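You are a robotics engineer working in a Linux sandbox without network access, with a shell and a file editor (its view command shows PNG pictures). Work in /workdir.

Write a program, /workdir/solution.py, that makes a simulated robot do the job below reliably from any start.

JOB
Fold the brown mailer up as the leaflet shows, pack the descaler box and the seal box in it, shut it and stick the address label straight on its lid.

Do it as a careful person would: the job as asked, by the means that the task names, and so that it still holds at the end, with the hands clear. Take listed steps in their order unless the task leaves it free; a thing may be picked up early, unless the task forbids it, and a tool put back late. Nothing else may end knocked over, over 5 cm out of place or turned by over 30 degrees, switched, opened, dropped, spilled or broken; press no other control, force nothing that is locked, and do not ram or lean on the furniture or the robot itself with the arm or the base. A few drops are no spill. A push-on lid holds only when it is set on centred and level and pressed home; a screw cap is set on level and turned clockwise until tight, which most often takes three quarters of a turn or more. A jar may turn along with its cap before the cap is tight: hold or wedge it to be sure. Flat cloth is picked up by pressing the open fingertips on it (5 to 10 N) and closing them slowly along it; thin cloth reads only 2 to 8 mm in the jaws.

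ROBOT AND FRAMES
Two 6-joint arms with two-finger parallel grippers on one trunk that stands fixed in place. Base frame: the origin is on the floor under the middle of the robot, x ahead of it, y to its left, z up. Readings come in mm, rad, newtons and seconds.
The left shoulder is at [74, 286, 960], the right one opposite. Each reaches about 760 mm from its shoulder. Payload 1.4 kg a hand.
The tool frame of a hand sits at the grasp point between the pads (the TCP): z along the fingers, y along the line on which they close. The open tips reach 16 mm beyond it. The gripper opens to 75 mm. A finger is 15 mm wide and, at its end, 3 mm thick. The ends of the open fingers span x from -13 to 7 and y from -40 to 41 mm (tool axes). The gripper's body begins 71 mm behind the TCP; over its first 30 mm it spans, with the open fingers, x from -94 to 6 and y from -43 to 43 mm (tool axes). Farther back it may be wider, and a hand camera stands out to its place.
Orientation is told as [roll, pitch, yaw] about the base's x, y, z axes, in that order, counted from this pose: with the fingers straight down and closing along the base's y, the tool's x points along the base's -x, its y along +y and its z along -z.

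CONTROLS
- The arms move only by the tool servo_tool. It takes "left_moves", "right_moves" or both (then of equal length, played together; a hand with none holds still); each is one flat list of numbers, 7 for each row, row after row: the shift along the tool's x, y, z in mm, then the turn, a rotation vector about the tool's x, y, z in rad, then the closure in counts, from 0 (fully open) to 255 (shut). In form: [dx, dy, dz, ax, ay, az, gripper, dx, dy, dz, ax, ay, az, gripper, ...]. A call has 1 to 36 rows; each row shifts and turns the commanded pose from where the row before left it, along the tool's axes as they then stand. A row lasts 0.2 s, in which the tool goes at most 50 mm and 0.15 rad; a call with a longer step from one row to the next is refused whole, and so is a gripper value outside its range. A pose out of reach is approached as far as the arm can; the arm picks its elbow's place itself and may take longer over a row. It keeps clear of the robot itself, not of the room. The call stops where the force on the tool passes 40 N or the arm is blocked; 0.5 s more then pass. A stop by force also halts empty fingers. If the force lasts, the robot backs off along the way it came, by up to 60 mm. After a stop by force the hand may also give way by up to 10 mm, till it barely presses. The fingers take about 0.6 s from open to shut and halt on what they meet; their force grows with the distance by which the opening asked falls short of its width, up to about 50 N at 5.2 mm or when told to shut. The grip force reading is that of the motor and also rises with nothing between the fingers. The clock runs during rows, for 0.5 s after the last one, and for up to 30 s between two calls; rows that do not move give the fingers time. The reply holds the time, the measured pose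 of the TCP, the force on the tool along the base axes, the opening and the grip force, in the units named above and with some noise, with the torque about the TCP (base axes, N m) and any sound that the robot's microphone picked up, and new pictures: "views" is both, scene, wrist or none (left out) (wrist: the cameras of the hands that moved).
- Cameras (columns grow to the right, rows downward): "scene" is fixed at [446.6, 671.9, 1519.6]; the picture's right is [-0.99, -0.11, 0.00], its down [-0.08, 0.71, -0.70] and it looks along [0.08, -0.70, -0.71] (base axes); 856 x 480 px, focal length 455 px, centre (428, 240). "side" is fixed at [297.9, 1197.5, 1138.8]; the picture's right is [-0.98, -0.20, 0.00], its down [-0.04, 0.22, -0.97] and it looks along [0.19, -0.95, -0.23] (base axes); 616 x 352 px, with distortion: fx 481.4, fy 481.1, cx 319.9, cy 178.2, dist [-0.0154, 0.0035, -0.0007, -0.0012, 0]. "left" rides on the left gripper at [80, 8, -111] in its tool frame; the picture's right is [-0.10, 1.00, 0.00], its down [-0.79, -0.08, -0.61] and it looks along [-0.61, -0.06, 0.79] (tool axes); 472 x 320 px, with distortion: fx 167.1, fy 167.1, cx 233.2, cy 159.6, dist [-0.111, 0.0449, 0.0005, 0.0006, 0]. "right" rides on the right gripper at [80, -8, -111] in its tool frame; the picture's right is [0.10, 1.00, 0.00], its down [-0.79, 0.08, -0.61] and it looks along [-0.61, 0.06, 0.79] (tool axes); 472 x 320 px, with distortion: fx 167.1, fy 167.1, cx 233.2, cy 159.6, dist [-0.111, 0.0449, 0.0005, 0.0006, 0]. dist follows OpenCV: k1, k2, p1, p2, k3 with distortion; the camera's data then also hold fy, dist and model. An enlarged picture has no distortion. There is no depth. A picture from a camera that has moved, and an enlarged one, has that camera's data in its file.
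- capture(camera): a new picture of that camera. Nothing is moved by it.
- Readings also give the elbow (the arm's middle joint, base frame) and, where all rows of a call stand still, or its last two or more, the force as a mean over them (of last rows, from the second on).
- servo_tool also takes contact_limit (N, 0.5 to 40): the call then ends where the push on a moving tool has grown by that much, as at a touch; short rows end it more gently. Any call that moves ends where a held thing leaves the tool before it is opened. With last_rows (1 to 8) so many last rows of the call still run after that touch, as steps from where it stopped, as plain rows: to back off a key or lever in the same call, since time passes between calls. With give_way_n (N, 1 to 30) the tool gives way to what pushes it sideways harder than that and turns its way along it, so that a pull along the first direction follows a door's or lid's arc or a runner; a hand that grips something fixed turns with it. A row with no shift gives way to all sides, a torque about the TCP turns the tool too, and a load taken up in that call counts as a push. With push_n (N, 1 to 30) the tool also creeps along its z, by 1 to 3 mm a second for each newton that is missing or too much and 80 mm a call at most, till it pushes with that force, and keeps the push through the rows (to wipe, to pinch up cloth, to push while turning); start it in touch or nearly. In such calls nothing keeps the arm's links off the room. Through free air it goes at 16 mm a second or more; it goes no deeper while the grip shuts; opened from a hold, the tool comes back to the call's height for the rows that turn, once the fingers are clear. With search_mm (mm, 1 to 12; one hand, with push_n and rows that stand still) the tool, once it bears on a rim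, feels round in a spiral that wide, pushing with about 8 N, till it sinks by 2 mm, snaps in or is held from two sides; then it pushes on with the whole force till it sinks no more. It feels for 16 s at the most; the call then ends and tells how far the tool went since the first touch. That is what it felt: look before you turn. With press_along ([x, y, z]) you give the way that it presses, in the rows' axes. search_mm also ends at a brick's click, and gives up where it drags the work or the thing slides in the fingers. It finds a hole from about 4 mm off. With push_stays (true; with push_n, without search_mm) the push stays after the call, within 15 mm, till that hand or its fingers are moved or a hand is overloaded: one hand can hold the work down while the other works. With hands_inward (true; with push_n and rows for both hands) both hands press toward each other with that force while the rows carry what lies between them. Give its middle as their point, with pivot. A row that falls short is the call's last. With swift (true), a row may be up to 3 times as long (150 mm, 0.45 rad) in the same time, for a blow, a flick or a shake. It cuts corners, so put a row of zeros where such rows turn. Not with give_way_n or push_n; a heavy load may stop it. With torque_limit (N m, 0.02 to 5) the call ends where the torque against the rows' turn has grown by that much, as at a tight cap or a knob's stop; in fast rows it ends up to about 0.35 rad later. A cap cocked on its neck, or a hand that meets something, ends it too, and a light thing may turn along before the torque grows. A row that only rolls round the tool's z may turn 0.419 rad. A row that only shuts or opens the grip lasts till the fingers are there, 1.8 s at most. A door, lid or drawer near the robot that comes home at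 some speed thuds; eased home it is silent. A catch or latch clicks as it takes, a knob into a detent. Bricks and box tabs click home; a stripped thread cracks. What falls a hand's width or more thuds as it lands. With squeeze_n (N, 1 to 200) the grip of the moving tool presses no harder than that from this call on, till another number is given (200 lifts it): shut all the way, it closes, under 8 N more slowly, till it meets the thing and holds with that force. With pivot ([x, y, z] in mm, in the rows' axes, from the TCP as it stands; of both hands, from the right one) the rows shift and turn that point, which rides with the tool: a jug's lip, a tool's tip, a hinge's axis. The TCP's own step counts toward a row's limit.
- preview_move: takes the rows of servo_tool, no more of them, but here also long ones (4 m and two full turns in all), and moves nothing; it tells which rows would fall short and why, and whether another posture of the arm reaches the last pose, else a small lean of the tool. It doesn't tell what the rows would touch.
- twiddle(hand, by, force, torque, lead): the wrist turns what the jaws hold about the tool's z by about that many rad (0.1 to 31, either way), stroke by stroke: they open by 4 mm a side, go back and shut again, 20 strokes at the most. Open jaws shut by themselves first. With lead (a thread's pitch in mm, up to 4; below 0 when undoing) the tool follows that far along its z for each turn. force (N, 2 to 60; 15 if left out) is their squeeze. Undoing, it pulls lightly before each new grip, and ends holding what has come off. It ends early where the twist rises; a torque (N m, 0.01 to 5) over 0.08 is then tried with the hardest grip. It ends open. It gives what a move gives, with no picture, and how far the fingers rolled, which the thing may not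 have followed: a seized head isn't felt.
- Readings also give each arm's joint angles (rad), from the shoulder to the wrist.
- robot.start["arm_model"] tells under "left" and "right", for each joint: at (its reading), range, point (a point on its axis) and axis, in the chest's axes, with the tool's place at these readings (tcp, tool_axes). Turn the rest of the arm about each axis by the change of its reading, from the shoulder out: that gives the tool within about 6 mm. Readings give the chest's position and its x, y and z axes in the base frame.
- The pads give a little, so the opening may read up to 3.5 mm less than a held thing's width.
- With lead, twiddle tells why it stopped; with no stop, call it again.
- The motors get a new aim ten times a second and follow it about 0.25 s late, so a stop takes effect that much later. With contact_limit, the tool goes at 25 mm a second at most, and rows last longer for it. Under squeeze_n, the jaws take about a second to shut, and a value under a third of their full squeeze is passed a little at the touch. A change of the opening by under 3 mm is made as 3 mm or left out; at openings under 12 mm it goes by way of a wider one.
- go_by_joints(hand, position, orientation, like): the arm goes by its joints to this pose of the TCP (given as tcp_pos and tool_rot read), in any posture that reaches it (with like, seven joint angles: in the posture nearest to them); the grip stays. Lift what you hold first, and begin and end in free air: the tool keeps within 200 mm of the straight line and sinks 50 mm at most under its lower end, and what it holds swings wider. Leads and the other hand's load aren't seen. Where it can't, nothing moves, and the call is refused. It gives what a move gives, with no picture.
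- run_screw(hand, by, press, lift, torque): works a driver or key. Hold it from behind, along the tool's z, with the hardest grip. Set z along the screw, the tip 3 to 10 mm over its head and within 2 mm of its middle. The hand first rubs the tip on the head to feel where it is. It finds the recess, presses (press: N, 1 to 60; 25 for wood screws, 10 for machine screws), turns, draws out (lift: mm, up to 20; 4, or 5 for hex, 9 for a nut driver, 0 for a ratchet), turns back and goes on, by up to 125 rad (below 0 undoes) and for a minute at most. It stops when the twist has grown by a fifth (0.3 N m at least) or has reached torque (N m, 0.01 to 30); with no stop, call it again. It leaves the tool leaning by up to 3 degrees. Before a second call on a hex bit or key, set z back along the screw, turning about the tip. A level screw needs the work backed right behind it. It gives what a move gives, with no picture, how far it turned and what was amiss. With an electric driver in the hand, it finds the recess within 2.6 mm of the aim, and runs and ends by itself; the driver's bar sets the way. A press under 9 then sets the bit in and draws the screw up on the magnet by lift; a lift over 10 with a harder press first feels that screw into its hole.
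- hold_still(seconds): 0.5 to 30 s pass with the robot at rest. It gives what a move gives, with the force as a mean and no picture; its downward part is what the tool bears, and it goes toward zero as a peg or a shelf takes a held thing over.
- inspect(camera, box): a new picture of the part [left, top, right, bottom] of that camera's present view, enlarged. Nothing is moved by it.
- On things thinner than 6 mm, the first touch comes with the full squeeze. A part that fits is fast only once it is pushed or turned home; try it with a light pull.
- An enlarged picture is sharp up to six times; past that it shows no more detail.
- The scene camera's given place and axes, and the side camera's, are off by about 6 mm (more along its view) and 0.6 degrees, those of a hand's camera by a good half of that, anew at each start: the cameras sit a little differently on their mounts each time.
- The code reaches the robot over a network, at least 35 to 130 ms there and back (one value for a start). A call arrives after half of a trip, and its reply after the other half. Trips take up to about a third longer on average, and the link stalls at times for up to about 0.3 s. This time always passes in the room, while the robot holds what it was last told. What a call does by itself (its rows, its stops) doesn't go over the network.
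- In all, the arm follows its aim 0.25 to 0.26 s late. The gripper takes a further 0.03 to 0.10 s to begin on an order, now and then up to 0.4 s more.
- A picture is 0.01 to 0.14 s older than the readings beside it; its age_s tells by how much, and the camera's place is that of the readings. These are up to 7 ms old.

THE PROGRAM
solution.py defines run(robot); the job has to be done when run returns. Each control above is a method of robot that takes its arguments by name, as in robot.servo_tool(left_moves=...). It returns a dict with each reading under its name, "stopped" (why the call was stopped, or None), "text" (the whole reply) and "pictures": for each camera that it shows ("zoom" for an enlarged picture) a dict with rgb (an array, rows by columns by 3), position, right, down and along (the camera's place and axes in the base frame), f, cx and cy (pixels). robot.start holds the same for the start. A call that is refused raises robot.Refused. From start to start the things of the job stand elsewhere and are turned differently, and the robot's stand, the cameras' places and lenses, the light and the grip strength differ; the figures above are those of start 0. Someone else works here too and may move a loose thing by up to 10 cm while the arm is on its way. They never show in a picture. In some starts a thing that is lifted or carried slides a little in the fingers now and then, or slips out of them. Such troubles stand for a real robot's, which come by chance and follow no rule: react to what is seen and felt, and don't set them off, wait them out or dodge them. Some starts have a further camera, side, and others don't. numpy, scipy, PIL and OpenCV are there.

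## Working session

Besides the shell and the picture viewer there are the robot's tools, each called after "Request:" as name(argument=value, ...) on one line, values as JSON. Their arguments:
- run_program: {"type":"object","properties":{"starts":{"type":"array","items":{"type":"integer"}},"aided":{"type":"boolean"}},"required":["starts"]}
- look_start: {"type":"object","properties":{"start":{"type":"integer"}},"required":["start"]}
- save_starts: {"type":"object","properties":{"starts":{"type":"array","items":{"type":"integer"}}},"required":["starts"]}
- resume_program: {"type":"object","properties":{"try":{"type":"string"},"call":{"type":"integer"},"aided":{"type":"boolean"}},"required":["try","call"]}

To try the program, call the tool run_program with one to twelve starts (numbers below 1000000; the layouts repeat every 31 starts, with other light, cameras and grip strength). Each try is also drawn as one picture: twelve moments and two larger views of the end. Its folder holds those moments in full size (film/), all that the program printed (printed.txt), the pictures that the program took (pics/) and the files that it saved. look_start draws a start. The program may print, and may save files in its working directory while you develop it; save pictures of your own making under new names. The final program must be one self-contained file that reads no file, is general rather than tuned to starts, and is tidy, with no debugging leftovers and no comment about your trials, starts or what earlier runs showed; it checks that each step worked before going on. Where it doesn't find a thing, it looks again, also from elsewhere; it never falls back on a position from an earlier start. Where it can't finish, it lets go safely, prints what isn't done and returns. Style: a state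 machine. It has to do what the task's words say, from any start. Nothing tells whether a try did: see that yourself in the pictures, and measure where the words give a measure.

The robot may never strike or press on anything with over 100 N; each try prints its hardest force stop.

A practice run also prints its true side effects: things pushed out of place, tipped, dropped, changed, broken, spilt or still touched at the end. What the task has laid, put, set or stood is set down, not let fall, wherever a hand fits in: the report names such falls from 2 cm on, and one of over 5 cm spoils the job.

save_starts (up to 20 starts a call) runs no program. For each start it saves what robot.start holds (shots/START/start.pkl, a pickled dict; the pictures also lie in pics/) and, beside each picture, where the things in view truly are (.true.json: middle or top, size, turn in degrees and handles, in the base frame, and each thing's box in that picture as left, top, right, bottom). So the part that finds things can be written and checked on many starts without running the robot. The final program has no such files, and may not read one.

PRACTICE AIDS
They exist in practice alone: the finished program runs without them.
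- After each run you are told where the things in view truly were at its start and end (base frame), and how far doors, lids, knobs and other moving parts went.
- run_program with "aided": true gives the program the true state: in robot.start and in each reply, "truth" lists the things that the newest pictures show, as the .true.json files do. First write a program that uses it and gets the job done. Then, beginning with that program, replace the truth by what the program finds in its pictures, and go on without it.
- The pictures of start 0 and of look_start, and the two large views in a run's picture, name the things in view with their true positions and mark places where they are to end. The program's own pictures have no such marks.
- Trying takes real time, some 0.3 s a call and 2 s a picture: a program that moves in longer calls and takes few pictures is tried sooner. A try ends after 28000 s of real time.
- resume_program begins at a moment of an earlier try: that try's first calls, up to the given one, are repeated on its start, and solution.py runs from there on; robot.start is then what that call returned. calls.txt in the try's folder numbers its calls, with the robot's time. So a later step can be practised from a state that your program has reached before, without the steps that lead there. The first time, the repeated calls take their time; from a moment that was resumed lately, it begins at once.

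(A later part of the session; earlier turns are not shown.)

```bash
cd /workdir && cat src/skills.py src/job.py
```

```text
from seeing import *

# ---------------------------------------------------------------- what both hands know how to do

CREASE_MOMENT = 0.9  # N mm for each mm of a crease's length
LEAFLET_FOOT = vec(660, -10)  # the leaflet's easel takes up the table beyond this corner
U, V = X, Y
OTHER = {"left": "right", "right": "left"}
DETOURS = sorted((vec(aside, -lift, fold, lift - fold, 0, 0) for aside in (0, 0.3, 0.6) for lift in (0, 0.15, 0.3, 0.5, 0.75)
                  for fold in (0, 0.35, -0.3)), key=np.linalg.norm)


def leaning(along_u, along_v, flat_side):
    """Axes of a hand whose fingers point down and by so many degrees along u and v."""
    return tool_axes(vec(np.tan(np.radians(along_u)), np.tan(np.radians(along_v)), -1), flat_side)


def touching(point, axes, direction, gap=0.0, force=0.0, finger=None):
    """The goal in which the foremost part of the fingertips, or of the one on that side, meets a point and pushes."""
    sides = (-1, 1) if finger is None else (np.sign(axes[:, 1] @ finger),)
    corners = np.array([(x, s * (gap / 2 + y), TIP[2]) for x in (-7, 7) for s in sides for y in (0, 3)])
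    lead = corners @ axes.T @ direction
    weights = np.exp(lead - lead.max())
    return Goal(point, axes, gap, weights @ corners / weights.sum(), force * direction)


class Skills:
    def __init__(self, robot):
        self.hands = Hands(robot)
        self.eyes = Eyes(self.hands)
        self.mailer, self.held, self.at_work, self.fixtures, self.calibrated = None, None, (), [], False
        self.parking = {side: min((vec(-SIGN[side] * heading, 0.0, 1.65, 1.35, np.pi / 2, 0) for heading in (0.8, 1.2, 1.6, 2.0)),
                                  key=lambda joints: self.eyes.share_hidden(arm_spheres(side, joints, OPEN))) for side in SIGN}

    def clearance(self, side, joints, gap, things):
        """The least distance of an arm from the robot, the table, the things on the board and the spheres given."""
        spheres = self.hands[side].spheres(joints, gap)
        beside_board = np.hypot(np.maximum(spheres[:, 1] - 30, 0), np.maximum(spheres[:, 2] - TABLE - 90, 0))
        return min(gap_to_trunk(spheres), gap_between(spheres, things),
                   (np.minimum(spheres[:, 2] - TABLE, beside_board) - spheres[:, 3]).min())

    def in_the_way(self, side):
        return np.vstack([self.hands[OTHER[side]].spheres()] + ([self.mailer.spheres()] if self.mailer else []))

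    def room(self, side, goals, blocks=(), things=None, slack=0.0):
        """The least room of an arm in any of the goals: to the robot, table, blocks and spheres,
        and, with some slack if given, to its own limits, at 100 mm a radian."""
        arm, least = self.hands[side], np.inf
        for goal in goals:
            joints = arm.joints_for(goal)
            miss = np.linalg.norm(arm.goal_at(joints).position - goal.position)
            least = min(least, 100 * min(joint_room(joints) - 0.06, np.sin(joints[4]) - 0.15) - miss + slack)
            if least < -12:
                break
            spheres = arm.spheres(joints, goal.gap)
            thick = spheres[spheres[:, 3] > 11]
            before_leaflet = np.maximum(LEAFLET_FOOT[0] + (thick[:, 2] - TABLE) / 2 - thick[:, 0], LEAFLET_FOOT[1] - thick[:, 1])
            least = min(least, gap_to_trunk(spheres) - 10, (np.minimum(thick[:, 2] - TABLE, before_leaflet) - thick[:, 3]).min(),
                        np.inf if things is None else gap_between(spheres, things) - 10,
                        *(block.gaps(thick).min() for block in blocks))
        return least

    def lookout(self, side, target, distance, unlike=None, facing=Z):
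        """Takes a hand to where its camera sees a point past the other arm, best from above or from where it faces,
        if told so from another side than before, and gives that view; where it cannot get, the scene camera has to do."""
        ray, things, choices = about(Y, -12) @ Z, self.in_the_way(side), []
        other = self.hands[OTHER[side]]
        other = arm_spheres(other.side, other.joints, other.gap)
        for slant, bearing in [(0, 0)] + [(slant, bearing) for slant in (15, 30, 45) for bearing in range(0, 360, 45)]:
            tilt = about(vec(*polar(bearing), 0), slant)
            sight = np.linspace((*target, 40), (*target + distance * tilt[:, 2], 0), 12)
            novelty = 0 if unlike is None else min(30, angle_between(tilt[:, 2], unlike - target))
            worth = novelty / 2 - angle_between(tilt[:, 2], facing) / 3 + min(0, gap_between(sight, other)) / 2
            for heading in range(0, 360, 30):
                axes = tilt @ tool_axes(-Z, vec(*polar(heading), 0)) @ about(Y, 12)
                goal = Goal(target - distance * axes @ ray, axes, OPEN, CAMERA_PLACE[side])
                room = self.room(side, [goal])
                if room > 5:
                    room = min(room, self.clearance(side, self.hands[side].joints_for(goal), OPEN, things) - 15)
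                choices.append((min(room, 25) + worth - 100 * (room < 5), goal))
        merit, goal = max(choices, key=lambda choice: choice[0])
        if merit < -50:
            self.park(side)
            return self.eyes.scene_view(target, distance)
        self.swing(side, goal.held_at(TIP))
        self.hands.wait()
        return self.eyes.hand_view(side)

    def route(self, side, start, end, gap):
        """The joint angles on the least detour that keeps an arm clear between two postures, after the room that it has to spare."""
        travel = np.linalg.norm(np.diff([arm_points(side, q)[0] for q in np.linspace(start, end, 7)], axis=0), axis=1).sum()
        fineness = 1 + int(travel / 300)
        things, share, best = self.in_the_way(side), np.linspace(0, 1, 12 * fineness + 1), (-np.inf, None)
        first, last = (self.clearance(side, joints, gap, things) for joints in (start, end))
        wanted = np.minimum(20, np.minimum(first + 60 * share, last + 60 * (1 - share)) - 3)
        for detour in DETOURS:
            path = start + np.outer(share, end - start) + np.outer(np.sin(np.pi * share), detour * [-SIGN[side], 1, 1, 1, 1, 1])
            path[1:-1] = np.clip(path[1:-1], JOINT_LOW + 0.08, JOINT_HIGH - 0.08)
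            spare, step = np.inf, fineness * (2 if abs(end - start).max() < 0.9 else 1)
            for joints, room in zip(path, wanted):
                if spare > best[0]:
                    spare = min(spare, self.clearance(side, joints, gap, things) - room)
            best = max(best, (spare, list(path[step::step])), key=lambda pair: pair[0])
            if spare >= 0:
                break
        return best

    def swing(self, side, goal):
        """Takes a hand through free air by its joints; where no way is clear, by way of its place of rest or of one above either end."""
        arm, gap = self.hands[side], max(self.hands[side].gap, goal.gap)
        if arm.adrift:
            self.hands.anchor(side)
        start, end = arm.joints_for(arm.goal), arm.joints_for(goal)
        spare, path = self.route(side, start, end, gap)
        above = [there.shifted(rise * Z) for there in (arm.goal, goal) for rise in (90, 180)]
        for between in [self.parking[side]] + [arm.joints_for(there) for there in above if self.room(side, [there]) > 0]:
            if spare < -3:
                legs = self.route(side, start, between, gap), self.route(side, between, end, gap)
                if min(legs[0][0], legs[1][0]) > spare + 3:
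                    spare, path = min(legs[0][0], legs[1][0]), legs[0][1] + legs[1][1]
        self.note(f"swing {side} spare {spare:.0f} {len(path)}" * int(spare < 0))
        arm.trim = np.zeros(6)
        self.hands.move(speed=240, turn=42, **{side: [arm.goal_at(joints, gap=goal.gap) for joints in path[:-1]] + [goal]})

    def park(self, *sides):
        for side in sides:
            if not self.parked(side):
                self.swing(side, self.hands[side].goal_at(self.parking[side], gap=0 if self.hands[side].loaded else OPEN))

    def parked(self, side):
        return abs(self.hands[side].joints - self.parking[side]).max() < 0.2

    def look(self, doubts=(), drift=8.0, least=0.2):
        """Measures where the mailer lies, and the creases in doubt, with every camera that may see it."""
        views = [self.eyes.scene_view(self.mailer.place(0, 30, 0), 300)]
        views += [self.eyes.hand_view(side) for side in SIGN if not self.parked(side)]
        for fixture in self.fixtures:  # the board is as brown as the mailer
            views[0].hidden |= silhouette(fixture, views[0].camera, 1.0)
        mailer, share = fit_thing(views, self.mailer, dict(doubts), drift)
        self.note_look(views, mailer, share, doubts)
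        if share < least:
            raise Trouble("the mailer does not look as it should")
        self.mailer = mailer
        if self.held:
            self.note_hold(*self.held[:2])

    def look_closer(self, side, target, doubts):
        self.lookout(side, target, 260)
        self.look(doubts)

    def lies_at(self, spot, within):
        return np.linalg.norm(self.mailer.place.origin - spot.origin) < within

    def note_hold(self, side, spot):
        """Notes where a spot of the floor, and the mailer's heading, lie in the hand that holds it."""
        position, axes = self.hands[side].pose()
        self.held = side, spot, (self.mailer.place(spot) - position) @ axes, self.mailer.place.axes[:, 0] @ axes

    def follow(self):
        """Takes the mailer's place from the hand that holds it."""
        side, spot, point, heading = self.held
        position, axes = self.hands[side].pose()
        yaw = self.mailer.place.yaw + wrap(np.degrees(np.arctan2(*(axes @ heading)[1::-1])) - self.mailer.place.yaw)
        self.mailer.place = Frame(*(position + axes @ point - about(Z, yaw) @ spot)[:2], yaw)

    def pin(self, side, point, axes, force=14.0, way=None):
        """Presses the fingertips down on a point; they come from above and behind, or the way given."""
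        hands, goal = self.hands, touching(point, axes, -Z, force=force)
        free = goal.but(force=(0, 0, 0))
        self.swing(side, free.shifted(90 * unit(Z - axes[:, 2]) if way is None else way))
        hands.move(speed=100, **{side: free.shifted(6 * Z)})
        hands.settle(side, within=2)
        hands.move(speed=25, **{side: goal.but(force=-1.5 * Z)})
        hands.bear_down(side, goal)

    def drag(self, side, target):
        """Draws the mailer along with the hand that pins it."""
        arm, place = self.hands[side], self.mailer.place
        pinned = arm.goal.shifted(target - place.origin)
        self.hands.move(speed=80, **{side: [arm.goal.but(force=-6 * Z), pinned.but(force=2.6 * unit(target - place.origin) - 6 * Z)]})
        self.hands.settle(side, pressed=[Z], within=2)
        self.hands.move(**{side: pinned})
        self.mailer.place = Frame(*target[:2], place.yaw)

    def lift_off(self, side, way=None):
        """Takes the strain off an arm, sideways first, and draws the hand back."""
        arm = self.hands[side]
        free = Goal(*arm.pose(), arm.goal.gap, np.zeros(3)).held_at(arm.goal.at)
        way = 90 * unit(Z - free.axes[:, 2]) if way is None else way
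        arm.trim = np.zeros(6)
        self.hands.move(speed=100, **{side: [free.but(force=Z * min(0, arm.goal.force[2]))] * 2 + [free, free.shifted(way)]})

    def let_go(self, side, gap=36, way=None):
        """Takes the strain off an arm, opens its fingers and draws it back: the way given, or else up and away."""
        arm = self.hands[side]
        free = Goal(*arm.pose(), arm.goal.gap, np.zeros(3))
        other = self.hands[OTHER[side]].spheres()
        least = min(20, gap_between(arm.spheres(), other))

        def clear(way):
            return all(arm.reaches(goal) and gap_between(arm.spheres(arm.joints_for(goal)), other) > least - 3
                       for goal in (free.shifted(way / 3), free.shifted(way)))

        if way is None:
            ways = [78 * unit(Z - free.axes[:, 2]), -70 * free.axes[:, 2], 70 * Z, 60 * unit(SHOULDER[side] + 300 * Z - free.point)]
            way = next(filter(clear, ways), 0 * Z)
        arm.trim, arm.holding = np.zeros(6), arm.loaded
        self.hands.move(speed=80, **{side: free})
        self.hands.move(dwell=2, **{side: free.but(gap=gap)})
        self.hands.move(**{side: free.shifted(way, gap=gap)})

    def release(self):
        """The hand that holds the mailer lets it go."""
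        held, self.held = self.held, None
        if held:
            self.let_go(held[0])

    def clear_hands(self):
        """Both hands let go of the mailer and go to rest; what one carries, it keeps."""
        for side, arm in self.hands.arms.items():
            if not self.parked(side) and not (self.held and self.held[0] == side):
                self.let_go(side, 0 if arm.loaded else min(OPEN, arm.gap + 24))
        self.release()
        self.park("left", "right")

    def scoop(self, side, panel, edge, axes, degrees, push, gap=OPEN, follow=1.0, curl=0.0):
        """Lifts a panel off the table: the pad of one open finger presses against its edge and rises with it."""
        hands, place = self.hands, self.mailer.place
        _, hinge, outward, _ = PANELS[panel]
        hinge = place(*(vec(*edge) - outward[:2] * ((vec(*edge) - hinge) @ outward[:2])), CARD / 2)
        outward = place.axes @ outward
        lowest = touching(hinge, axes, -Z, gap).at
        at = vec(lowest[0], np.sign(axes[:, 1] @ outward) * gap / 2, TIP[2])
        goal = Goal(place(*edge, max(0, (axes @ (at - lowest))[2])), axes, gap, at)
        beside = goal.shifted(7 * outward)
        self.swing(side, beside.shifted(60 * unit(Z - axes[:, 2])))
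        hands.move(speed=100, **{side: beside.shifted(8 * Z)})
        hands.settle(side, within=1.5)
        hands.move(speed=40, **{side: [beside.but(force=-3 * Z), goal.but(force=-3 * Z - push * outward)]})
        self.show("on edge", side)
        lift, crease = CREASE_MOMENT * crease_length(panel) / np.linalg.norm(goal.point - hinge), np.cross(outward, Z)
        path = []
        for angle in np.linspace(0, degrees, 7)[1:]:
            turn = about(crease, angle)
            point = hinge + turn @ (goal.point - hinge) * (1 - curl * (angle / degrees) ** 2)
            force = turn @ ((1 + lift * min(1, angle / 15)) * Z - push * outward)
            path.append(goal.but(point=point, axes=about(crease, follow * angle) @ axes, force=force))
        hands.move(speed=200, turn=42, **{side: path})
        self.show("scooped", side)
        slipped, eased = np.linalg.norm(hands[side].miss()[:3]) > 20, hands[side].goal.but(force=(0, 0, 0))
        hands.move(speed=60, **{side: [eased, eased.shifted(turn @ (25 * outward + 10 * Z))]})
        if slipped:
            raise Trouble(f"the {side} finger slipped off the edge")

    def pushing(self, panel, spot, axes, angle, gap=0.0, off=0.0, finger=None):
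        """The goal in which the fingertips hold a panel at an angle by a spot on its underside, or stand off from it."""
        _, hinge, outward, _ = PANELS[panel]
        turn, shift = Mailer(self.mailer.place, {**self.mailer.angles, panel: angle}).poses()[panel]
        force = 0.0 if off else CREASE_MOMENT * crease_length(panel) / ((vec(*spot) - hinge) @ outward[:2])
        return touching(turn @ vec(*spot, -off) + shift, axes, turn[:, 2], gap, force, finger)

    def calibration_goals(self, side, count):
        """Postures, as unlike each other as can be, from which the hand's camera sees the blank."""
        arm, place, choices = self.hands[side], self.mailer.place, []
        dice = np.random.default_rng(0)
        for _ in range(100000):
            if len(choices) == 150:
                break
            point = place(dice.uniform(-170, 130), dice.uniform(-170, 200), dice.uniform(45, 130))
            tilt = rotation(vec(dice.uniform(-0.9, 0.9), dice.uniform(-0.8, 0.3), 0))
            axes = tilt @ about(Z, dice.uniform(-150, 150)) @ tool_axes(-Z, -X)
            goal = Goal(point, axes, OPEN)
            eye, look = goal.position + axes @ CAMERA_PLACE[side], axes @ CAMERA_AXES[side][:, 2]
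            if look[2] > -0.55 or np.linalg.norm(eye + look * (TABLE - eye[2]) / look[2] - place(0, 50, 0)) > 150:
                continue
            joints = arm.joints_for(goal)
            spheres = arm_spheres(side, joints, OPEN)
            floor = TABLE + np.where(spheres[:, 1] < 90, 115, 35)
            if joint_room(joints) > 0.15 and gap_to_trunk(spheres) > 30 and (spheres[:, 2] - spheres[:, 3] > floor).all():
                choices.append((joints, goal))
        weight = vec(2, 1.5, 1, 1, 1.3, 0.5)
        chosen = [min(choices, key=lambda choice: abs(choice[0][4] - np.pi / 2) + abs(choice[0][5]) - 2 * joint_room(choice[0]))]
        while len(chosen) < count:
            chosen.append(max(choices, key=lambda choice: min(np.linalg.norm((choice[0] - c[0]) * weight) for c in chosen)))
        return [chosen[0][1]] + [goal for _, goal in sorted(chosen[1:], key=lambda choice: choice[0][5])]

    def calibrate(self):
        """Measures the arms' and the cameras' errors against the flat blank."""
        hands, eyes = self.hands, self.eyes
        eyes.scene_error = np.zeros(6), eyes.scene.position
        for side in SIGN:
            hands[side].errors = np.zeros_like(hands[side].errors)
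        scene = eyes.scene_view(self.mailer.place(0, 70, 0), 330)
        in_scene, _ = find_blank(scene.camera)
        place, sightings, mounts = in_scene, [], {}
        self.mailer = Mailer(place)
        for side in SIGN:
            arm, shots = hands[side], []
            goals = self.calibration_goals(side, 11)
            for goal in goals:
                self.swing(side, goal)
                hands.wait()
                camera = eyes.picture(side)
                shots.append((camera, joints_of_picture(arm, camera)))
            self.park(side)
            brightest = shots[0][0].placed(np.zeros(3), np.eye(3))
            brightest.image = np.percentile([camera.image for camera, _ in shots], 75, axis=0)
            mounts[side] = fit_mount(side, brightest)
            if mounts[side] is None:
                raise Trouble(f"the {side} hand's fingers were not seen")
            hidden = hand_mask(in_hand(brightest, side, mounts[side]), OPEN)
            for camera, joints in shots:
                pivot = arm.pose_at(joints, arm.errors)[0]
                found = locate_camera(true_camera(arm, camera, joints, arm.errors), place, hidden, pivot)
                if found:
                    seen = found[0].placed(place.local(found[0].position), place.axes.T @ found[0].axes)
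                    sightings.append((side, joints, place.local(pivot), seen, found[1]))
                    place, misses = fit_arms(hands, sightings, mounts, place)
            if sum(sighting[0] == side for sighting in sightings) < 7 or np.median(misses) > 2.5:
                raise Trouble(f"the {side} arm could not be measured against the blank")
        pivot, (after, _) = in_scene.origin, find_blank(eyes.scene_view(in_scene(0, 70, 0), 330).camera)
        if np.linalg.norm(after.origin - pivot) > 6 or abs(after.yaw - in_scene.yaw) > 2:
            raise Trouble("the mailer was moved while the arms were measured")
        rough = np.r_[place.origin - pivot, 0, 0, np.radians(place.yaw - in_scene.yaw)]
        points, ways = blank_outline()
        moved = scene.camera.moved(rough, pivot)
        fit = fit_camera(moved, moved.warmth(), place(points), ways @ place.axes.T, place.origin,
                         vec(3, 3, 10, 0.012, 0.012, 0.005), (6, 4, 3, 2), scene.hidden | moved.dark(2))
        true, given = moved.moved(fit[0], place.origin), eyes.scene
        eyes.scene_error = np.r_[true.position - given.position, rotation_vector(true.axes @ scene.camera.axes.T)], given.position
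        self.mailer, self.calibrated = Mailer(place), True
from packing import *

# ---------------------------------------------------------------- the state machine

MOST_VISITS, MOST_TROUBLES = 16, 4
MOST_ASKEW, MOST_PROUD = 6.0, 8.0


class Job(Packing):
    """Each state looks at how things stand, does its step if that is still to do, and names the state that follows.
    After trouble the hands let go, the mailer is looked over, and the same state is entered anew."""

    def work(self, state):
        troubled, visits, troubles = False, Counter(), Counter()
        while state and visits[state] < MOST_VISITS and troubles[state] < MOST_TROUBLES:
            visits[state] += 1
            try:
                if troubled:
                    self.recover()
                self.mark(state.__name__)
                state, troubled = state(), False
            except (Trouble, ValueError, self.hands.robot.Refused) as trouble:
                print(f"Trouble in {state.__name__.replace('_', ' ')}: {trouble}")
                self.note_trouble()
                troubles[state] += 1
                troubled = True
        if state:
            print(f"Not done: {state.__name__.replace('_', ' ')}, and the steps after it")
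        self.leave()

    def recover(self):
        self.clear_hands()
        if not self.at_work:
            self.find_blank()
        if self.calibrated:
            self.look(drift=30, least=0)
            self.lookout("left", self.mailer.place(0, 0, 30), 340)
            self.look(dict.fromkeys(self.at_work, 40), 20, least=0)
            self.look(dict.fromkeys(self.at_work, 12), least=0.25)
            self.park("left")

    def leave(self):
        for step in (self.clear_hands, self.put_back):
            try:
                step()
            except (Trouble, self.hands.robot.Refused) as trouble:
                print(f"Not done: taking the hands clear ({trouble})")

    def fetching(self):
        self.find_blank()
        if self.lies_at(TURNING_SPOT, 30):
            return self.calibrating
        self.slide_blank(TURNING_SPOT)
        return self.fetching

    def calibrating(self):
        if not self.lies_at(TURNING_SPOT, 45):
            return self.fetching
        self.calibrate()
        return self.placing

    def placing(self):
        self.at_work, yaw = (), self.mailer.place.yaw
        if abs(yaw - WALL_SPOT.yaw) < 9:
            if self.lies_at(WALL_SPOT, 35):
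                return self.raising_back
            self.park("right")
            self.slide_blank(WALL_SPOT)
        elif not self.lies_at(TURNING_SPOT, 60):
            self.park("right")
            self.slide_blank(TURNING_SPOT)
        elif yaw < -60:
            self.turn_blank(-48, vec(-205, 57, 0), -V)
        else:
            s = np.sign(WALL_SPOT.yaw - yaw)
            self.turn_blank(WALL_SPOT.yaw, vec(s * 83, 265, 0), -s * U)
        self.look(drift=20)
        return self.placing

    def raising_back(self):
        self.at_work, angles = ("back", "lid", "flap"), self.mailer.angles
        if angles["back"] > 80:
            return self.raising_front
        if not self.lies_at(WALL_SPOT, 45):
            self.slide_blank(WALL_SPOT)
            self.look(drift=20)
        self.raise_back_wall()
        return self.raising_back

    def raising_front(self):
        self.at_work = "front", "back", "lid", "flap"
        if self.mailer.angles["front"] > 62:
            self.park("right")
            return self.folding_right_ears
        if self.mailer.angles["front"] < 33:
            if self.mailer.angles["back"] < 72:
                return self.raising_back
            if not self.lies_at(WALL_SPOT, 90):
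                self.slide_blank(WALL_SPOT)
                self.look({"back": 5, "lid": 8}, 20)
            self.wedge_front_wall()
            self.lift_front_wall()
        if self.mailer.angles["front"] < 33:
            raise Trouble("the front wall was not lifted")
        self.overfold_front_wall()
        return self.raising_front

    def folding_right_ears(self):
        self.at_work = "front", "back", "right back ear", "right front ear"
        self.hold_front(-62, 0.43)
        self.carry(Frame(385, 285, -86))
        self.fold_ears("right")
        return self.raising_right_side

    def raising_right_side(self):
        self.at_work = "front", "back", "right outer", "right rim", "right inner"
        if self.mailer.angles["right outer"] > 32:
            return self.rolling_right_side
        self.hold_front(-62, 0.43)
        self.carry(Frame(400, 335, -86))
        if not self.ears_are_in("right"):
            return self.folding_right_ears
        self.raise_side("right", ROLLING_SPOT)
        return self.raising_right_side if self.mailer.angles["right outer"] > 32 else self.folding_right_ears

    def rolling_right_side(self):
        self.hold_front(-62, 0.43)
        self.carry(ROLLING_SPOT)
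        self.roll_side("right")
        return self.folding_left_ears

    def folding_left_ears(self):
        self.at_work = "lid", "left back ear", "left front ear"
        self.hold_side("right")
        self.carry(LEFT_SIDE_SPOT)
        self.fold_ears("left")
        return self.raising_left_side

    def raising_left_side(self):
        self.at_work = "left outer", "left rim", "left inner"
        if self.mailer.angles["left outer"] > 32:
            return self.rolling_left_side
        self.hold_side("right")
        self.carry(LEFT_SIDE_SPOT)
        if not self.ears_are_in("left"):
            return self.folding_left_ears
        self.raise_side("left")
        return self.raising_left_side if self.mailer.angles["left outer"] > 32 else self.folding_left_ears

    def rolling_left_side(self):
        self.hold_side("right")
        self.carry(LEFT_SIDE_SPOT)
        self.roll_side("left")
        return self.placing_for_packing

    def placing_for_packing(self):
        self.at_work = ("lid",)
        self.hold_side("left")
        self.park("right")
        self.carry(Frame(430, 172, -55), 2)
        self.clear_hands()
        self.look({"lid": 8})
        return self.surveying

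    def surveying(self):
        self.find_label()
        self.find(SEALS)
        return self.packing

    def packing(self):
        left_out = [carton for carton in (DESCALER, SEALS) if carton.name not in self.packed]
        if not left_out:
            return self.placing_for_wings
        if not self.hands["right"].loaded and not any(self.fetch(carton) for carton in left_out):
            raise Trouble(f"the {left_out[0].name} lies out of reach")
        if self.hands["right"].loaded:
            self.put()
        return self.packing

    def placing_for_wings(self):
        self.park("right")
        self.look({"lid": 8})
        self.hold_side("left")
        self.carry(Frame(415, 225, -56), 2)
        return self.folding_left_wing

    def folding_left_wing(self):
        self.at_work = "lid", "left wing"
        if self.mailer.angles["left wing"] > WING_IS_IN:
            return self.folding_right_wing
        self.hold_side("right")
        self.carry(self.mailer.place, 10)
        self.fold_wing("left")
        return self.folding_left_wing

    def folding_right_wing(self):
        self.at_work = "lid", "right wing"
        if self.mailer.angles["right wing"] > WING_IS_IN:
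            return self.folding_flap
        self.hold_front(-48, 1.15)
        self.park("right")
        self.carry(Frame(402, 165, -88))
        self.fold_wing("right")
        return self.folding_right_wing

    def folding_flap(self):
        self.at_work = "lid", "flap"
        if self.mailer.angles["flap"] > 40:
            return self.placing_for_lid
        self.hold_front(-48, 1.15)
        self.carry(Frame(380, 156, -90), within=6)
        self.crease_flap("right")
        return self.folding_flap

    def placing_for_lid(self):
        self.park("right")
        self.hold_front(-48, 1.15)
        self.carry(Frame(380, 202, -84), 2)
        self.release()
        self.look({"lid": 10, "flap": 15})
        return self.shutting

    def shutting(self):
        if self.mailer.angles["lid"] > LID_IS_TUCKED:
            return self.pressing_lid
        if self.mailer.angles["lid"] < 20:
            self.lean_lid()
        else:
            self.tuck_lid()
        return self.shutting

    def pressing_lid(self):
        if self.press_lid() > MOST_PROUD:
            raise Trouble("the lid does not come down")
        self.look_at_lid()
        return self.peeling_label if self.mailer.angles["lid"] > LID_IS_TUCKED else self.shutting

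    def peeling_label(self):
        self.at_work = ("lid",)
        self.find_label()
        self.park("left", "right")
        self.peel()
        return self.sticking_label

    def sticking_label(self):
        side = self.label_plan[0]
        if self.label_is_on_feeder():
            self.hands[side].unload()
            return self.peeling_label
        if self.hands[side].loaded:
            self.stick()
        return self.pressing_label

    def pressing_label(self):
        place = self.label_on_lid()
        if place is None:
            return self.peeling_label
        self.dab(place)
        return self.checking

    def checking(self):
        place = self.label_on_lid()
        self.look_at_lid()
        if self.mailer.angles["lid"] < LID_IS_TUCKED:
            print("Not done: the lid has come open again")
        if place is None or abs(wrap(place.yaw - self.mailer.place.yaw, 180)) > MOST_ASKEW:
            print("Not done: the label does not lie straight on the lid")


def run(robot):
    job = Job(robot)
    job.work(job.fetching)
```

```bash
cd /workdir && cat src/arms.py src/geometry.py
```

```text
from geometry import *

# ---------------------------------------------------------------- the arms

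SHOULDER = {"left": vec(60, 300, 960), "right": vec(60, -300, 960)}
UPPER_ARM, FOREARM, WRIST, HAND, HAND_OFFSET, ELBOW_BEND = 264.0, 252.3, 74.0, 166.5, 43.3, 0.2402
JOINT_LOW = vec(-2.583, -1.536, 0.49, -1.536, 0.035, -2.059)
JOINT_HIGH = vec(2.583, 2.059, 3.054, 1.536, 3.107, 2.059)
SERVO_GIVE = 1e-3 / vec(80, 80, 80, 10, 10, 10)  # rad per N mm, seen in the readings
LINK_GIVE = 1e-3 * np.radians([0.05, 0.03, 0.02, 0.55, 0.8, 0.6])  # rad per N mm, not seen in them
JOINT_PLAY = np.radians([0.12, 0.03, 0, 0, 0.03, 0.05])
MOST_STRAIN = 0.15  # rad; a joint that stays much farther than this behind its aim counts as blocked
MOST_LIFT = 42.0  # mm; so does a lightly loaded hand that ends much farther than this from its aim
BLOCKED = 4.5  # N, more than the joints' friction explains
OPEN = 75.0
TIP = vec(0, 0, 16)


def arm_points(side, q):
    """Tool position and axes, and the shoulder, elbow and two wrist points, at these joint angles."""
    out = vec(np.cos(q[0]), np.sin(q[0]), 0)
    across = vec(-out[1], out[0], 0)

    def link(angle):
        return np.sin(angle) * out + np.cos(angle) * Z

    pitch = q[1] + q[2] + q[3]
    shoulder = SHOULDER[side] + 20 * out
    elbow = shoulder + UPPER_ARM * link(q[1])
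    wrist = elbow + FOREARM * link(q[1] + q[2] - ELBOW_BEND)
    knuckle = wrist + WRIST * link(pitch)
    z = link(pitch) * np.sin(q[4]) - across * np.cos(q[4])
    y0 = link(pitch) * np.cos(q[4]) + across * np.sin(q[4])
    x0 = link(pitch + np.pi / 2)
    x, y = x0 * np.cos(q[5]) + y0 * np.sin(q[5]), y0 * np.cos(q[5]) - x0 * np.sin(q[5])
    return knuckle + HAND * z + HAND_OFFSET * x, np.array([x, y, z]).T, (shoulder, elbow, wrist, knuckle)


def arm_joints(side, position, axes, straightest=0.0):
    """Joint angles that put the tool there; for a pose too far away the elbow is as straight as is allowed."""
    x, z = axes[:, 0], axes[:, 2]
    knuckle = position - HAND * z - HAND_OFFSET * x - SHOULDER[side]
    heading = np.arctan2(knuckle[1], knuckle[0])
    out = vec(np.cos(heading), np.sin(heading), 0)
    across = vec(-out[1], out[0], 0)
    pitch = np.arctan2(z @ out, z[2]) % (2 * np.pi)
    swing = np.arccos(np.clip(-z @ across, -1, 1))
    r, h = knuckle @ out - 20 - WRIST * np.sin(pitch), knuckle[2] - WRIST * np.cos(pitch)
    elbow = np.arccos(np.clip((r * r + h * h - UPPER_ARM**2 - FOREARM**2) / (2 * UPPER_ARM * FOREARM), -1, np.cos(straightest)))
    lift = np.arctan2(r, h) - np.arctan2(FOREARM * np.sin(elbow), UPPER_ARM + FOREARM * np.cos(elbow))
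    x0 = np.cos(pitch) * out - np.sin(pitch) * Z
    y0 = (np.sin(pitch) * out + np.cos(pitch) * Z) * np.cos(swing) + across * np.sin(swing)
    return vec(heading, lift, elbow + ELBOW_BEND, pitch - lift - elbow - ELBOW_BEND, swing, np.arctan2(x @ y0, x @ x0))


def joint_room(q):
    return min((q - JOINT_LOW).min(), (JOINT_HIGH - q).min())


def jacobian(side, q, at):
    """Motion (shift over turn) of a point of the tool for each joint."""
    position, axes, (shoulder, elbow, wrist, knuckle) = arm_points(side, q)
    across = vec(-np.sin(q[0]), np.cos(q[0]), 0)
    spin = np.array([Z, across, across, across, np.cross(knuckle - wrist, across) / WRIST, axes[:, 2]])
    levers = position + axes @ at - np.array([SHOULDER[side], shoulder, elbow, wrist, knuckle, knuckle])
    return np.vstack([np.cross(spin, levers).T, spin.T])


def sag(side, q):
    """How far the hand's weight bends the wrist."""
    return LINK_GIVE * vec(0, 0, 0, 1, 1, 0) * jacobian(side, q, vec(-30, 0, -120))[2] * -8.8


def arm_spheres(side, q, gap):
    """Rows of x, y, z, radius that cover an arm."""
    position, axes, (shoulder, elbow, wrist, knuckle) = arm_points(side, q)
    back = np.cross(knuckle - wrist, vec(-np.sin(q[0]), np.cos(q[0]), 0)) / WRIST
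    rods = [(shoulder, elbow, 42, 7), (elbow, wrist, 40, 8), (wrist, knuckle, 34, 3),
            (knuckle + 25 * back, knuckle + 60 * back, 32, 2), (wrist + 25 * back, wrist + 55 * back, 28, 2)]
    hand = [((-43, 0, -180), (-43, 0, -100), 30, 4), ((0, 0, -118), (70, 0, -118), 12, 4), ((87, 0, -118),) * 2 + (22, 1)]
    hand += [((-82, y, -78), (-8, y, -78), 17, 4) for y in (-28, 0, 28)]
    for s in (-1, 1):
        y = s * gap / 2
        hand += [((-88, y + s * 13, -58), (-6, y + s * 13, -58), 15, 5), ((-50, y + s * 9, -40), (-4, y + s * 9, -36), 12, 3),
                 ((-22, y + s * 6, -16), (-2, y + s * 6, -16), 10, 2), ((-6, y + s * 3, -2), (0, y + s, 10), 8, 2)]
    rods += [(position + axes @ a, position + axes @ b, r, n) for a, b, r, n in hand]
    return np.vstack([np.c_[np.linspace(a, b, n), np.full(n, r)] for a, b, r, n in rods])


def gap_between(a, b):
    return (np.linalg.norm(a[:, None, :3] - b[None, :, :3], axis=2) - a[:, None, 3] - b[None, :, 3]).min()


def gap_to_trunk(spheres):
    s = spheres[5:]
    return (np.hypot(np.maximum(s[:, 0] - 178, 0), np.maximum(abs(s[:, 2] - 850) - 50, 0)) - s[:, 3]).min()


class Goal:
    """Where a point of the tool is to be, how the tool is turned, its opening, and the force it exerts there."""

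    def __init__(self, point, axes, gap=0.0, at=TIP, force=(0, 0, 0)):
        self.point, self.axes, self.gap = np.array(point, float), axes, float(gap)
        self.at, self.force = np.array(at, float), np.array(force, float)

    @property
    def position(self):
        return self.point - self.axes @ self.at

    def but(self, **changes):
        return Goal(**{**vars(self), **changes})

    def shifted(self, shift, **changes):
        return self.but(point=self.point + shift, **changes)

    def held_at(self, at):
        return self.but(point=self.position + self.axes @ at, at=at)

    def turned(self, centre, turn, **changes):
        return self.but(point=centre + turn @ (self.point - centre), axes=turn @ self.axes).but(**changes)

    def carried(self, start, end, **changes):
        """This goal, moved along with a thing from one frame to another."""
        return self.but(point=end(start.local(self.point)), axes=end.axes @ start.axes.T @ self.axes, **changes)

    def toward(self, other, t):
        start = self.held_at(other.at)
        return other.but(point=start.point + t * (other.point - start.point), force=start.force + t * (other.force - start.force),
                         axes=start.axes @ rotation(t * rotation_vector(start.axes.T @ other.axes)))


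class Arm:
    """One arm: its readings, its present aim, and how its true pose differs from the read one."""

    holding, adrift, load = False, False, np.zeros((0, 4))

    def __init__(self, side, reply):
        self.side = side
        self.errors = np.zeros(17)  # joint zeros, shift and tilt of the shoulder, shift and turn of the camera
        self.read(reply)
        self.resync()

    @property
    def loaded(self):
        return self.holding and len(self.load) > 0

    def unload(self):
        self.holding, self.load = False, Arm.load

    def read(self, reply):
        axes = Rotation.from_euler("xyz", reply[self.side + "_tool_rot"]).as_matrix() * [-1, 1, -1]
        self.joints = arm_joints(self.side, vec(*reply[self.side + "_tcp_pos"]), axes)
        self.gap, self.posture = reply[self.side + "_finger_gap"], list(reply[self.side + "_joint angles"])
        self.wrench = np.r_[reply[self.side + "_contact_force"], 1000 * vec(*reply[self.side + "_ft_torque"])]

    def resync(self):
        """Takes the aim from the readings: it lies as far beyond the joints as it must to make the force that is read."""
        force = -self.wrench[:3] * (np.linalg.norm(self.wrench[:3]) > BLOCKED)
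        self.aim, self.trim = self.joints + SERVO_GIVE * (force @ jacobian(self.side, self.joints, np.zeros(3))[:3]), np.zeros(6)
        self.goal = Goal(*self.pose(), gap=getattr(self, "goal", self).gap, at=np.zeros(3))

    def bent(self, joints):
        strain = self.aim - joints
        return joints + sag(self.side, joints) - strain * LINK_GIVE / SERVO_GIVE - JOINT_PLAY * np.tanh(strain / 0.003)

    def pose_at(self, bent, errors):
        position, axes, _ = arm_points(self.side, bent + errors[:6])
        tilt, base = rotation([*errors[9:11], 0]), SHOULDER[self.side]
        return base + errors[6:9] + tilt @ (position - base), tilt @ axes

    def pose(self):
        return self.pose_at(self.bent(self.joints), self.errors)

    def point(self, at=TIP):
        position, axes = self.pose()
        return position + axes @ at

    def joints_for(self, goal):
        tilt, base = rotation([*self.errors[9:11], 0]), SHOULDER[self.side]
        q = arm_joints(self.side, base + (goal.position - base - self.errors[6:9]) @ tilt, tilt.T @ goal.axes, 0.29) - self.errors[:6]
        return q - sag(self.side, q)

    def aim_for(self, goal):
        q = self.joints_for(goal)
        torques = goal.force @ jacobian(self.side, q, goal.at)[:3]
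        strain = abs(SERVO_GIVE * torques + self.trim).max()
        aim = q + ((SERVO_GIVE + LINK_GIVE) * torques + self.trim) * MOST_STRAIN / max(strain, MOST_STRAIN)
        return np.clip(aim, JOINT_LOW + 0.01, JOINT_HIGH - 0.01)

    def strain(self, goal):
        """How far the aim for a goal lies from where the hand is."""
        return np.linalg.norm(arm_points(self.side, self.aim_for(goal))[0] - arm_points(self.side, self.joints)[0])

    def goal_at(self, joints, **rest):
        return Goal(*self.pose_at(joints + sag(self.side, joints), self.errors), at=np.zeros(3), **rest)

    def reaches(self, goal):
        """Whether the arm comes at least near to a goal."""
        joints = self.joints_for(goal)
        return joint_room(joints) > -0.15 and np.linalg.norm(self.goal_at(joints).position - goal.position) < 20

    def spheres(self, joints=None, gap=None):
        """Spheres that cover the arm and its load, as it stands or at other joint angles."""
        joints = (self.joints if joints is None else joints) + self.errors[:6]
        spheres = arm_spheres(self.side, joints, self.gap if gap is None else gap)
        if self.loaded:
            position, axes, _ = arm_points(self.side, joints)
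            spheres = np.vstack([spheres, np.c_[position + self.load[:, :3] @ axes.T, self.load[:, 3]]])
        return spheres + [*self.errors[6:9], 0]

    def push(self):
        """The force that the tool exerts, reckoned from how far the joints stay behind their aim."""
        weight = 1 / vec(1, 1.5, 1.5, 0.25, 0.15, 0.15)
        lever = jacobian(self.side, self.joints, self.goal.at)[:3].T
        return np.linalg.lstsq(lever * weight[:, None], (self.aim - self.joints) / SERVO_GIVE * weight, rcond=None)[0]

    def miss(self, pressed=()):
        """Shift and turn from the true pose to the goal, without the shift along the directions pressed."""
        position, axes = self.pose()
        shift = self.goal.point - position - axes @ self.goal.at
        for direction in pressed:
            shift -= unit(direction) * (shift @ unit(direction))
        return np.r_[shift, rotation_vector(self.goal.axes @ axes.T)]

    def correct(self, pressed=(), gain=1.0):
        weight = vec(1, 1, 1, 150, 150, 150)
        motion = jacobian(self.side, self.joints, self.goal.at) * weight[:, None]
        change = np.linalg.solve(motion.T @ motion + 25.0**2 * np.eye(6), motion.T @ (weight * self.miss(pressed)))
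        limit = vec(0.04, 0.04, 0.05, 0.15, 0.15, 0.1)
        self.trim = np.clip(self.trim + gain * change, -limit, limit)


class Hands:
    """Moves both arms, in true coordinates."""

    def __init__(self, robot):
        self.robot, self.heard = robot, ""
        self.arms = {side: Arm(side, robot.start) for side in SHOULDER}

    def __getitem__(self, side):
        return self.arms[side]

    def take(self, reply):
        for arm in self.arms.values():
            arm.read(reply)
        self.heard += reply.get("heard") or ""
        return reply

    def anchor(self, side):
        """Commands the pose that an arm is in, so that its aim is known exactly again; if that is refused, the aim is estimated."""
        arm = self[side]
        arm.resync()
        joints, (position, axes, _) = arm.joints, arm_points(side, arm.joints)
        try:
            reply = self.robot.go_by_joints(hand=side, position=position.tolist(), like=arm.posture,
                                            orientation=Rotation.from_matrix(axes * [-1, 1, -1]).as_euler("xyz").tolist())
            arm.aim, arm.adrift = joints, bool(self.take(reply)["stopped"])
        except self.robot.Refused:
            arm.adrift = True

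    def move(self, speed=150.0, turn=35.0, dwell=0, options=None, **paths):
        """Each hand named goes straight from goal to goal; speed in mm and turn in degrees a second."""
        paths = {side: path if isinstance(path, list) else [path] for side, path in paths.items()}
        steps = {side: [] for side in paths}
        last = {side: self[side].goal for side in paths}
        for k in range(max(map(len, paths.values()))):
            goals = {side: path[min(k, len(path) - 1)] for side, path in paths.items()}
            seconds = 0.01
            for side, goal in goals.items():
                a, b = (arm_points(side, self[side].aim_for(g)) for g in (last[side], goal))
                seconds = max(seconds, np.linalg.norm(a[0] - b[0]) / speed,
                              np.degrees(np.linalg.norm(rotation_vector(a[1].T @ b[1]))) / turn)
            count = int(np.ceil(seconds / 0.2))
            for side, goal in goals.items():
                steps[side] += [last[side].toward(goal, (i + 1) / count) for i in range(count)]
            last = goals
        self.play({side: goals + goals[-1:] * dwell for side, goals in steps.items()}, options or {})

    def rows_for(self, steps):
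        """The rows that take the hands through their goals: for each hand, the row itself and the aim and goal at its end."""
        rows, aims = [], {side: self[side].aim for side in steps}
        for index, goals in enumerate(dict(zip(steps, row)) for row in zip(*steps.values())):
            targets, legs = {side: self[side].aim_for(goal) for side, goal in goals.items()}, {}
            for side in steps:
                if not self[side].reaches(goals[side]):
                    raise Trouble(f"the {side} hand cannot reach {goals[side].point.round()}")
                (p0, r0, _), (p1, r1, _) = arm_points(side, aims[side]), arm_points(side, targets[side])
                legs[side] = (p1 - p0) @ r0, rotation_vector(r0.T @ r1)
            count = int(max(max(np.linalg.norm(shift) / 49, np.linalg.norm(turn) / 0.148) for shift, turn in legs.values())) + 1
            for i in range(count):
                rows.append({side: ([*(shift @ rotation(turn * i / count) / count), *(turn / count),
                                     round(255 * (1 - np.clip(goals[side].gap / OPEN, 0, 1)))],
                                    aims[side] + (targets[side] - aims[side]) * (i + 1) / count, goals[side])
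                             for side, (shift, turn) in legs.items()} | {"step": index, "whole": i == count - 1})
            aims = targets
        return rows

    def play(self, steps, options, retries=1):
        """Sends the rows. Where a call is cut short, the hands take up their aims again and go on from there, once."""
        rows = self.rows_for(steps)
        while rows:
            size = max(i for i, row in enumerate(rows[:36]) if row["whole"]) + 1
            batch, rows = rows[:size], rows[size:]
            moves = {side + "_moves": [float(v) for row in batch for v in row[side][0]] for side in steps}
            reply = self.take(self.robot.servo_tool(views="none", **moves, **options))
            for side in steps:
                _, self[side].aim, self[side].goal = batch[-1][side]
            cut = reply["stopped"] or next((reply[key] for key in reply if "out of reach" in key), None)
            if cut:
                idle = {side: (arm.goal, arm.trim) for side, arm in self.arms.items() if side not in steps and reply["stopped"]}
                for side in [*steps, *idle]:
                    self.anchor(side)
                for side, (goal, self[side].trim) in idle.items():
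                    self.bear_down(side, goal)
                near = all(np.linalg.norm(self[side].point(goals[-1].at) - goals[-1].point) < 12 for side, goals in steps.items())
                lost = [side for side in steps if "left the tool" in cut and side in cut.split(":")[0] and self[side].holding]
                for side in lost:
                    self[side].unload()
                if lost or not (retries or near):
                    raise Trouble(f"a move was cut short: {cut}")
                if retries:
                    row = re.search(r"row (\d+)", cut)
                    step = batch[min(int(row[1]), size) - 1 if row else -1]["step"]
                    self.play({side: goals[step:] for side, goals in steps.items()}, options, retries - 1)
                return

    def settle(self, side, pressed=(), within=0.7, tries=4):
        """Corrects the aim until the hand is at its goal, other than along the directions it presses."""
        arm = self[side]
        for _ in range(tries):
            miss, trim = arm.miss(pressed), arm.trim
            if np.linalg.norm(miss[:3]) < within and np.linalg.norm(miss[3:]) < 0.02:
                break
            arm.correct(pressed)
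            self.move(dwell=1, **{side: arm.goal})
            if (arm.push() - arm.goal.force) @ unit(miss[:3]) > BLOCKED:
                arm.trim = trim
                self.move(**{side: arm.goal})
                break

    def track(self, side, goals, pressed=(), speed=60.0):
        """Follows the goals one by one, correcting the aim on the way."""
        for goal in goals:
            self.move(speed=speed, **{side: goal})
            self[side].correct(pressed(goal) if callable(pressed) else pressed, gain=0.6)

    def bear_down(self, side, goal):
        """Takes a hand to a goal close by; where its arm counts as blocked by the force, it presses a little softer or harder."""
        for share in (1, 0.85, 1.15, 0.7):
            self.move(speed=80, **{side: goal.but(force=share * goal.force)})
            if self[side].goal.force.any() == goal.force.any():
                break

    def press(self, dwell=1, **forces):
        """Each hand named exerts a force from where it now is."""
        goals = {}
        for side, force in forces.items():
            arm = self[side]
            arm.trim, goals[side] = np.zeros(6), arm.goal.but(point=arm.point(arm.goal.at), force=force)
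        self.move(speed=80, dwell=dwell, **goals)

    def wait(self, seconds=0.5):
        self.take(self.robot.hold_still(seconds=seconds))
import re
from collections import Counter
from itertools import product

import cv2
import numpy as np
from scipy.ndimage import gaussian_filter1d, map_coordinates
from scipy.optimize import least_squares
from scipy.spatial.transform import Rotation

# ---------------------------------------------------------------- geometry (mm, N; degrees where named so)

TABLE = 740.0
X, Y, Z = np.eye(3)


def vec(*values):
    return np.array(values, float)


def unit(v):
    return np.asarray(v, float) / np.linalg.norm(v)


def rotation(vector):
    return cv2.Rodrigues(np.array(vector, float))[0]


def rotation_vector(matrix):
    return Rotation.from_matrix(matrix).as_rotvec()


def about(axis, degrees):
    return rotation(unit(axis) * np.radians(degrees))


def polar(degrees):
    return np.cos(np.radians(degrees)), np.sin(np.radians(degrees))


def angle_between(a, b):
    return np.degrees(np.arccos(np.clip(unit(a) @ unit(b), -1, 1)))


def wrap(degrees, period=360.0):
    return (degrees + period / 2) % period - period / 2


def tool_axes(fingers, flat_side):
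    """Axes of a hand whose fingers point one way and whose flat (camera) side faces another."""
    z = unit(fingers)
    x = unit(flat_side - z * (z @ flat_side))
    return np.column_stack([x, np.cross(z, x), z])


class Frame:
    """A place on the table: an origin, turned about the vertical by yaw degrees."""

    def __init__(self, x, y, yaw, z=TABLE):
        self.origin, self.yaw, self.axes = vec(x, y, z), float(yaw), about(Z, yaw)

    def __call__(self, *point):
        return self.origin + np.asarray(point if len(point) == 3 else point[0], float) @ self.axes.T

    def local(self, point):
        return (point - self.origin) @ self.axes

    def moved(self, dx, dy, turn):
        other = Frame(self.origin[0] + dx, self.origin[1] + dy, self.yaw + turn, self.origin[2])
        other.axes = about(Z, turn) @ self.axes
        return other

    def within(self, x, y, z=0.0, turn=0.0):
        """A level place that is given in this one's axes."""
        x, y, z = self(x, y, z)
        return Frame(x, y, self.yaw + turn, z)

    def raised(self, height, pivot=(0, 0, 0), turn=np.eye(3)):
        """This place lifted off the table, and tilted about one of its points by a turn in its own axes."""
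        other = Frame(0, 0, self.yaw)
        other.origin, other.axes = self(pivot - turn @ pivot) + height * Z, self.axes @ turn
        return other


class Trouble(Exception):
    """A step did not go as it should."""
```

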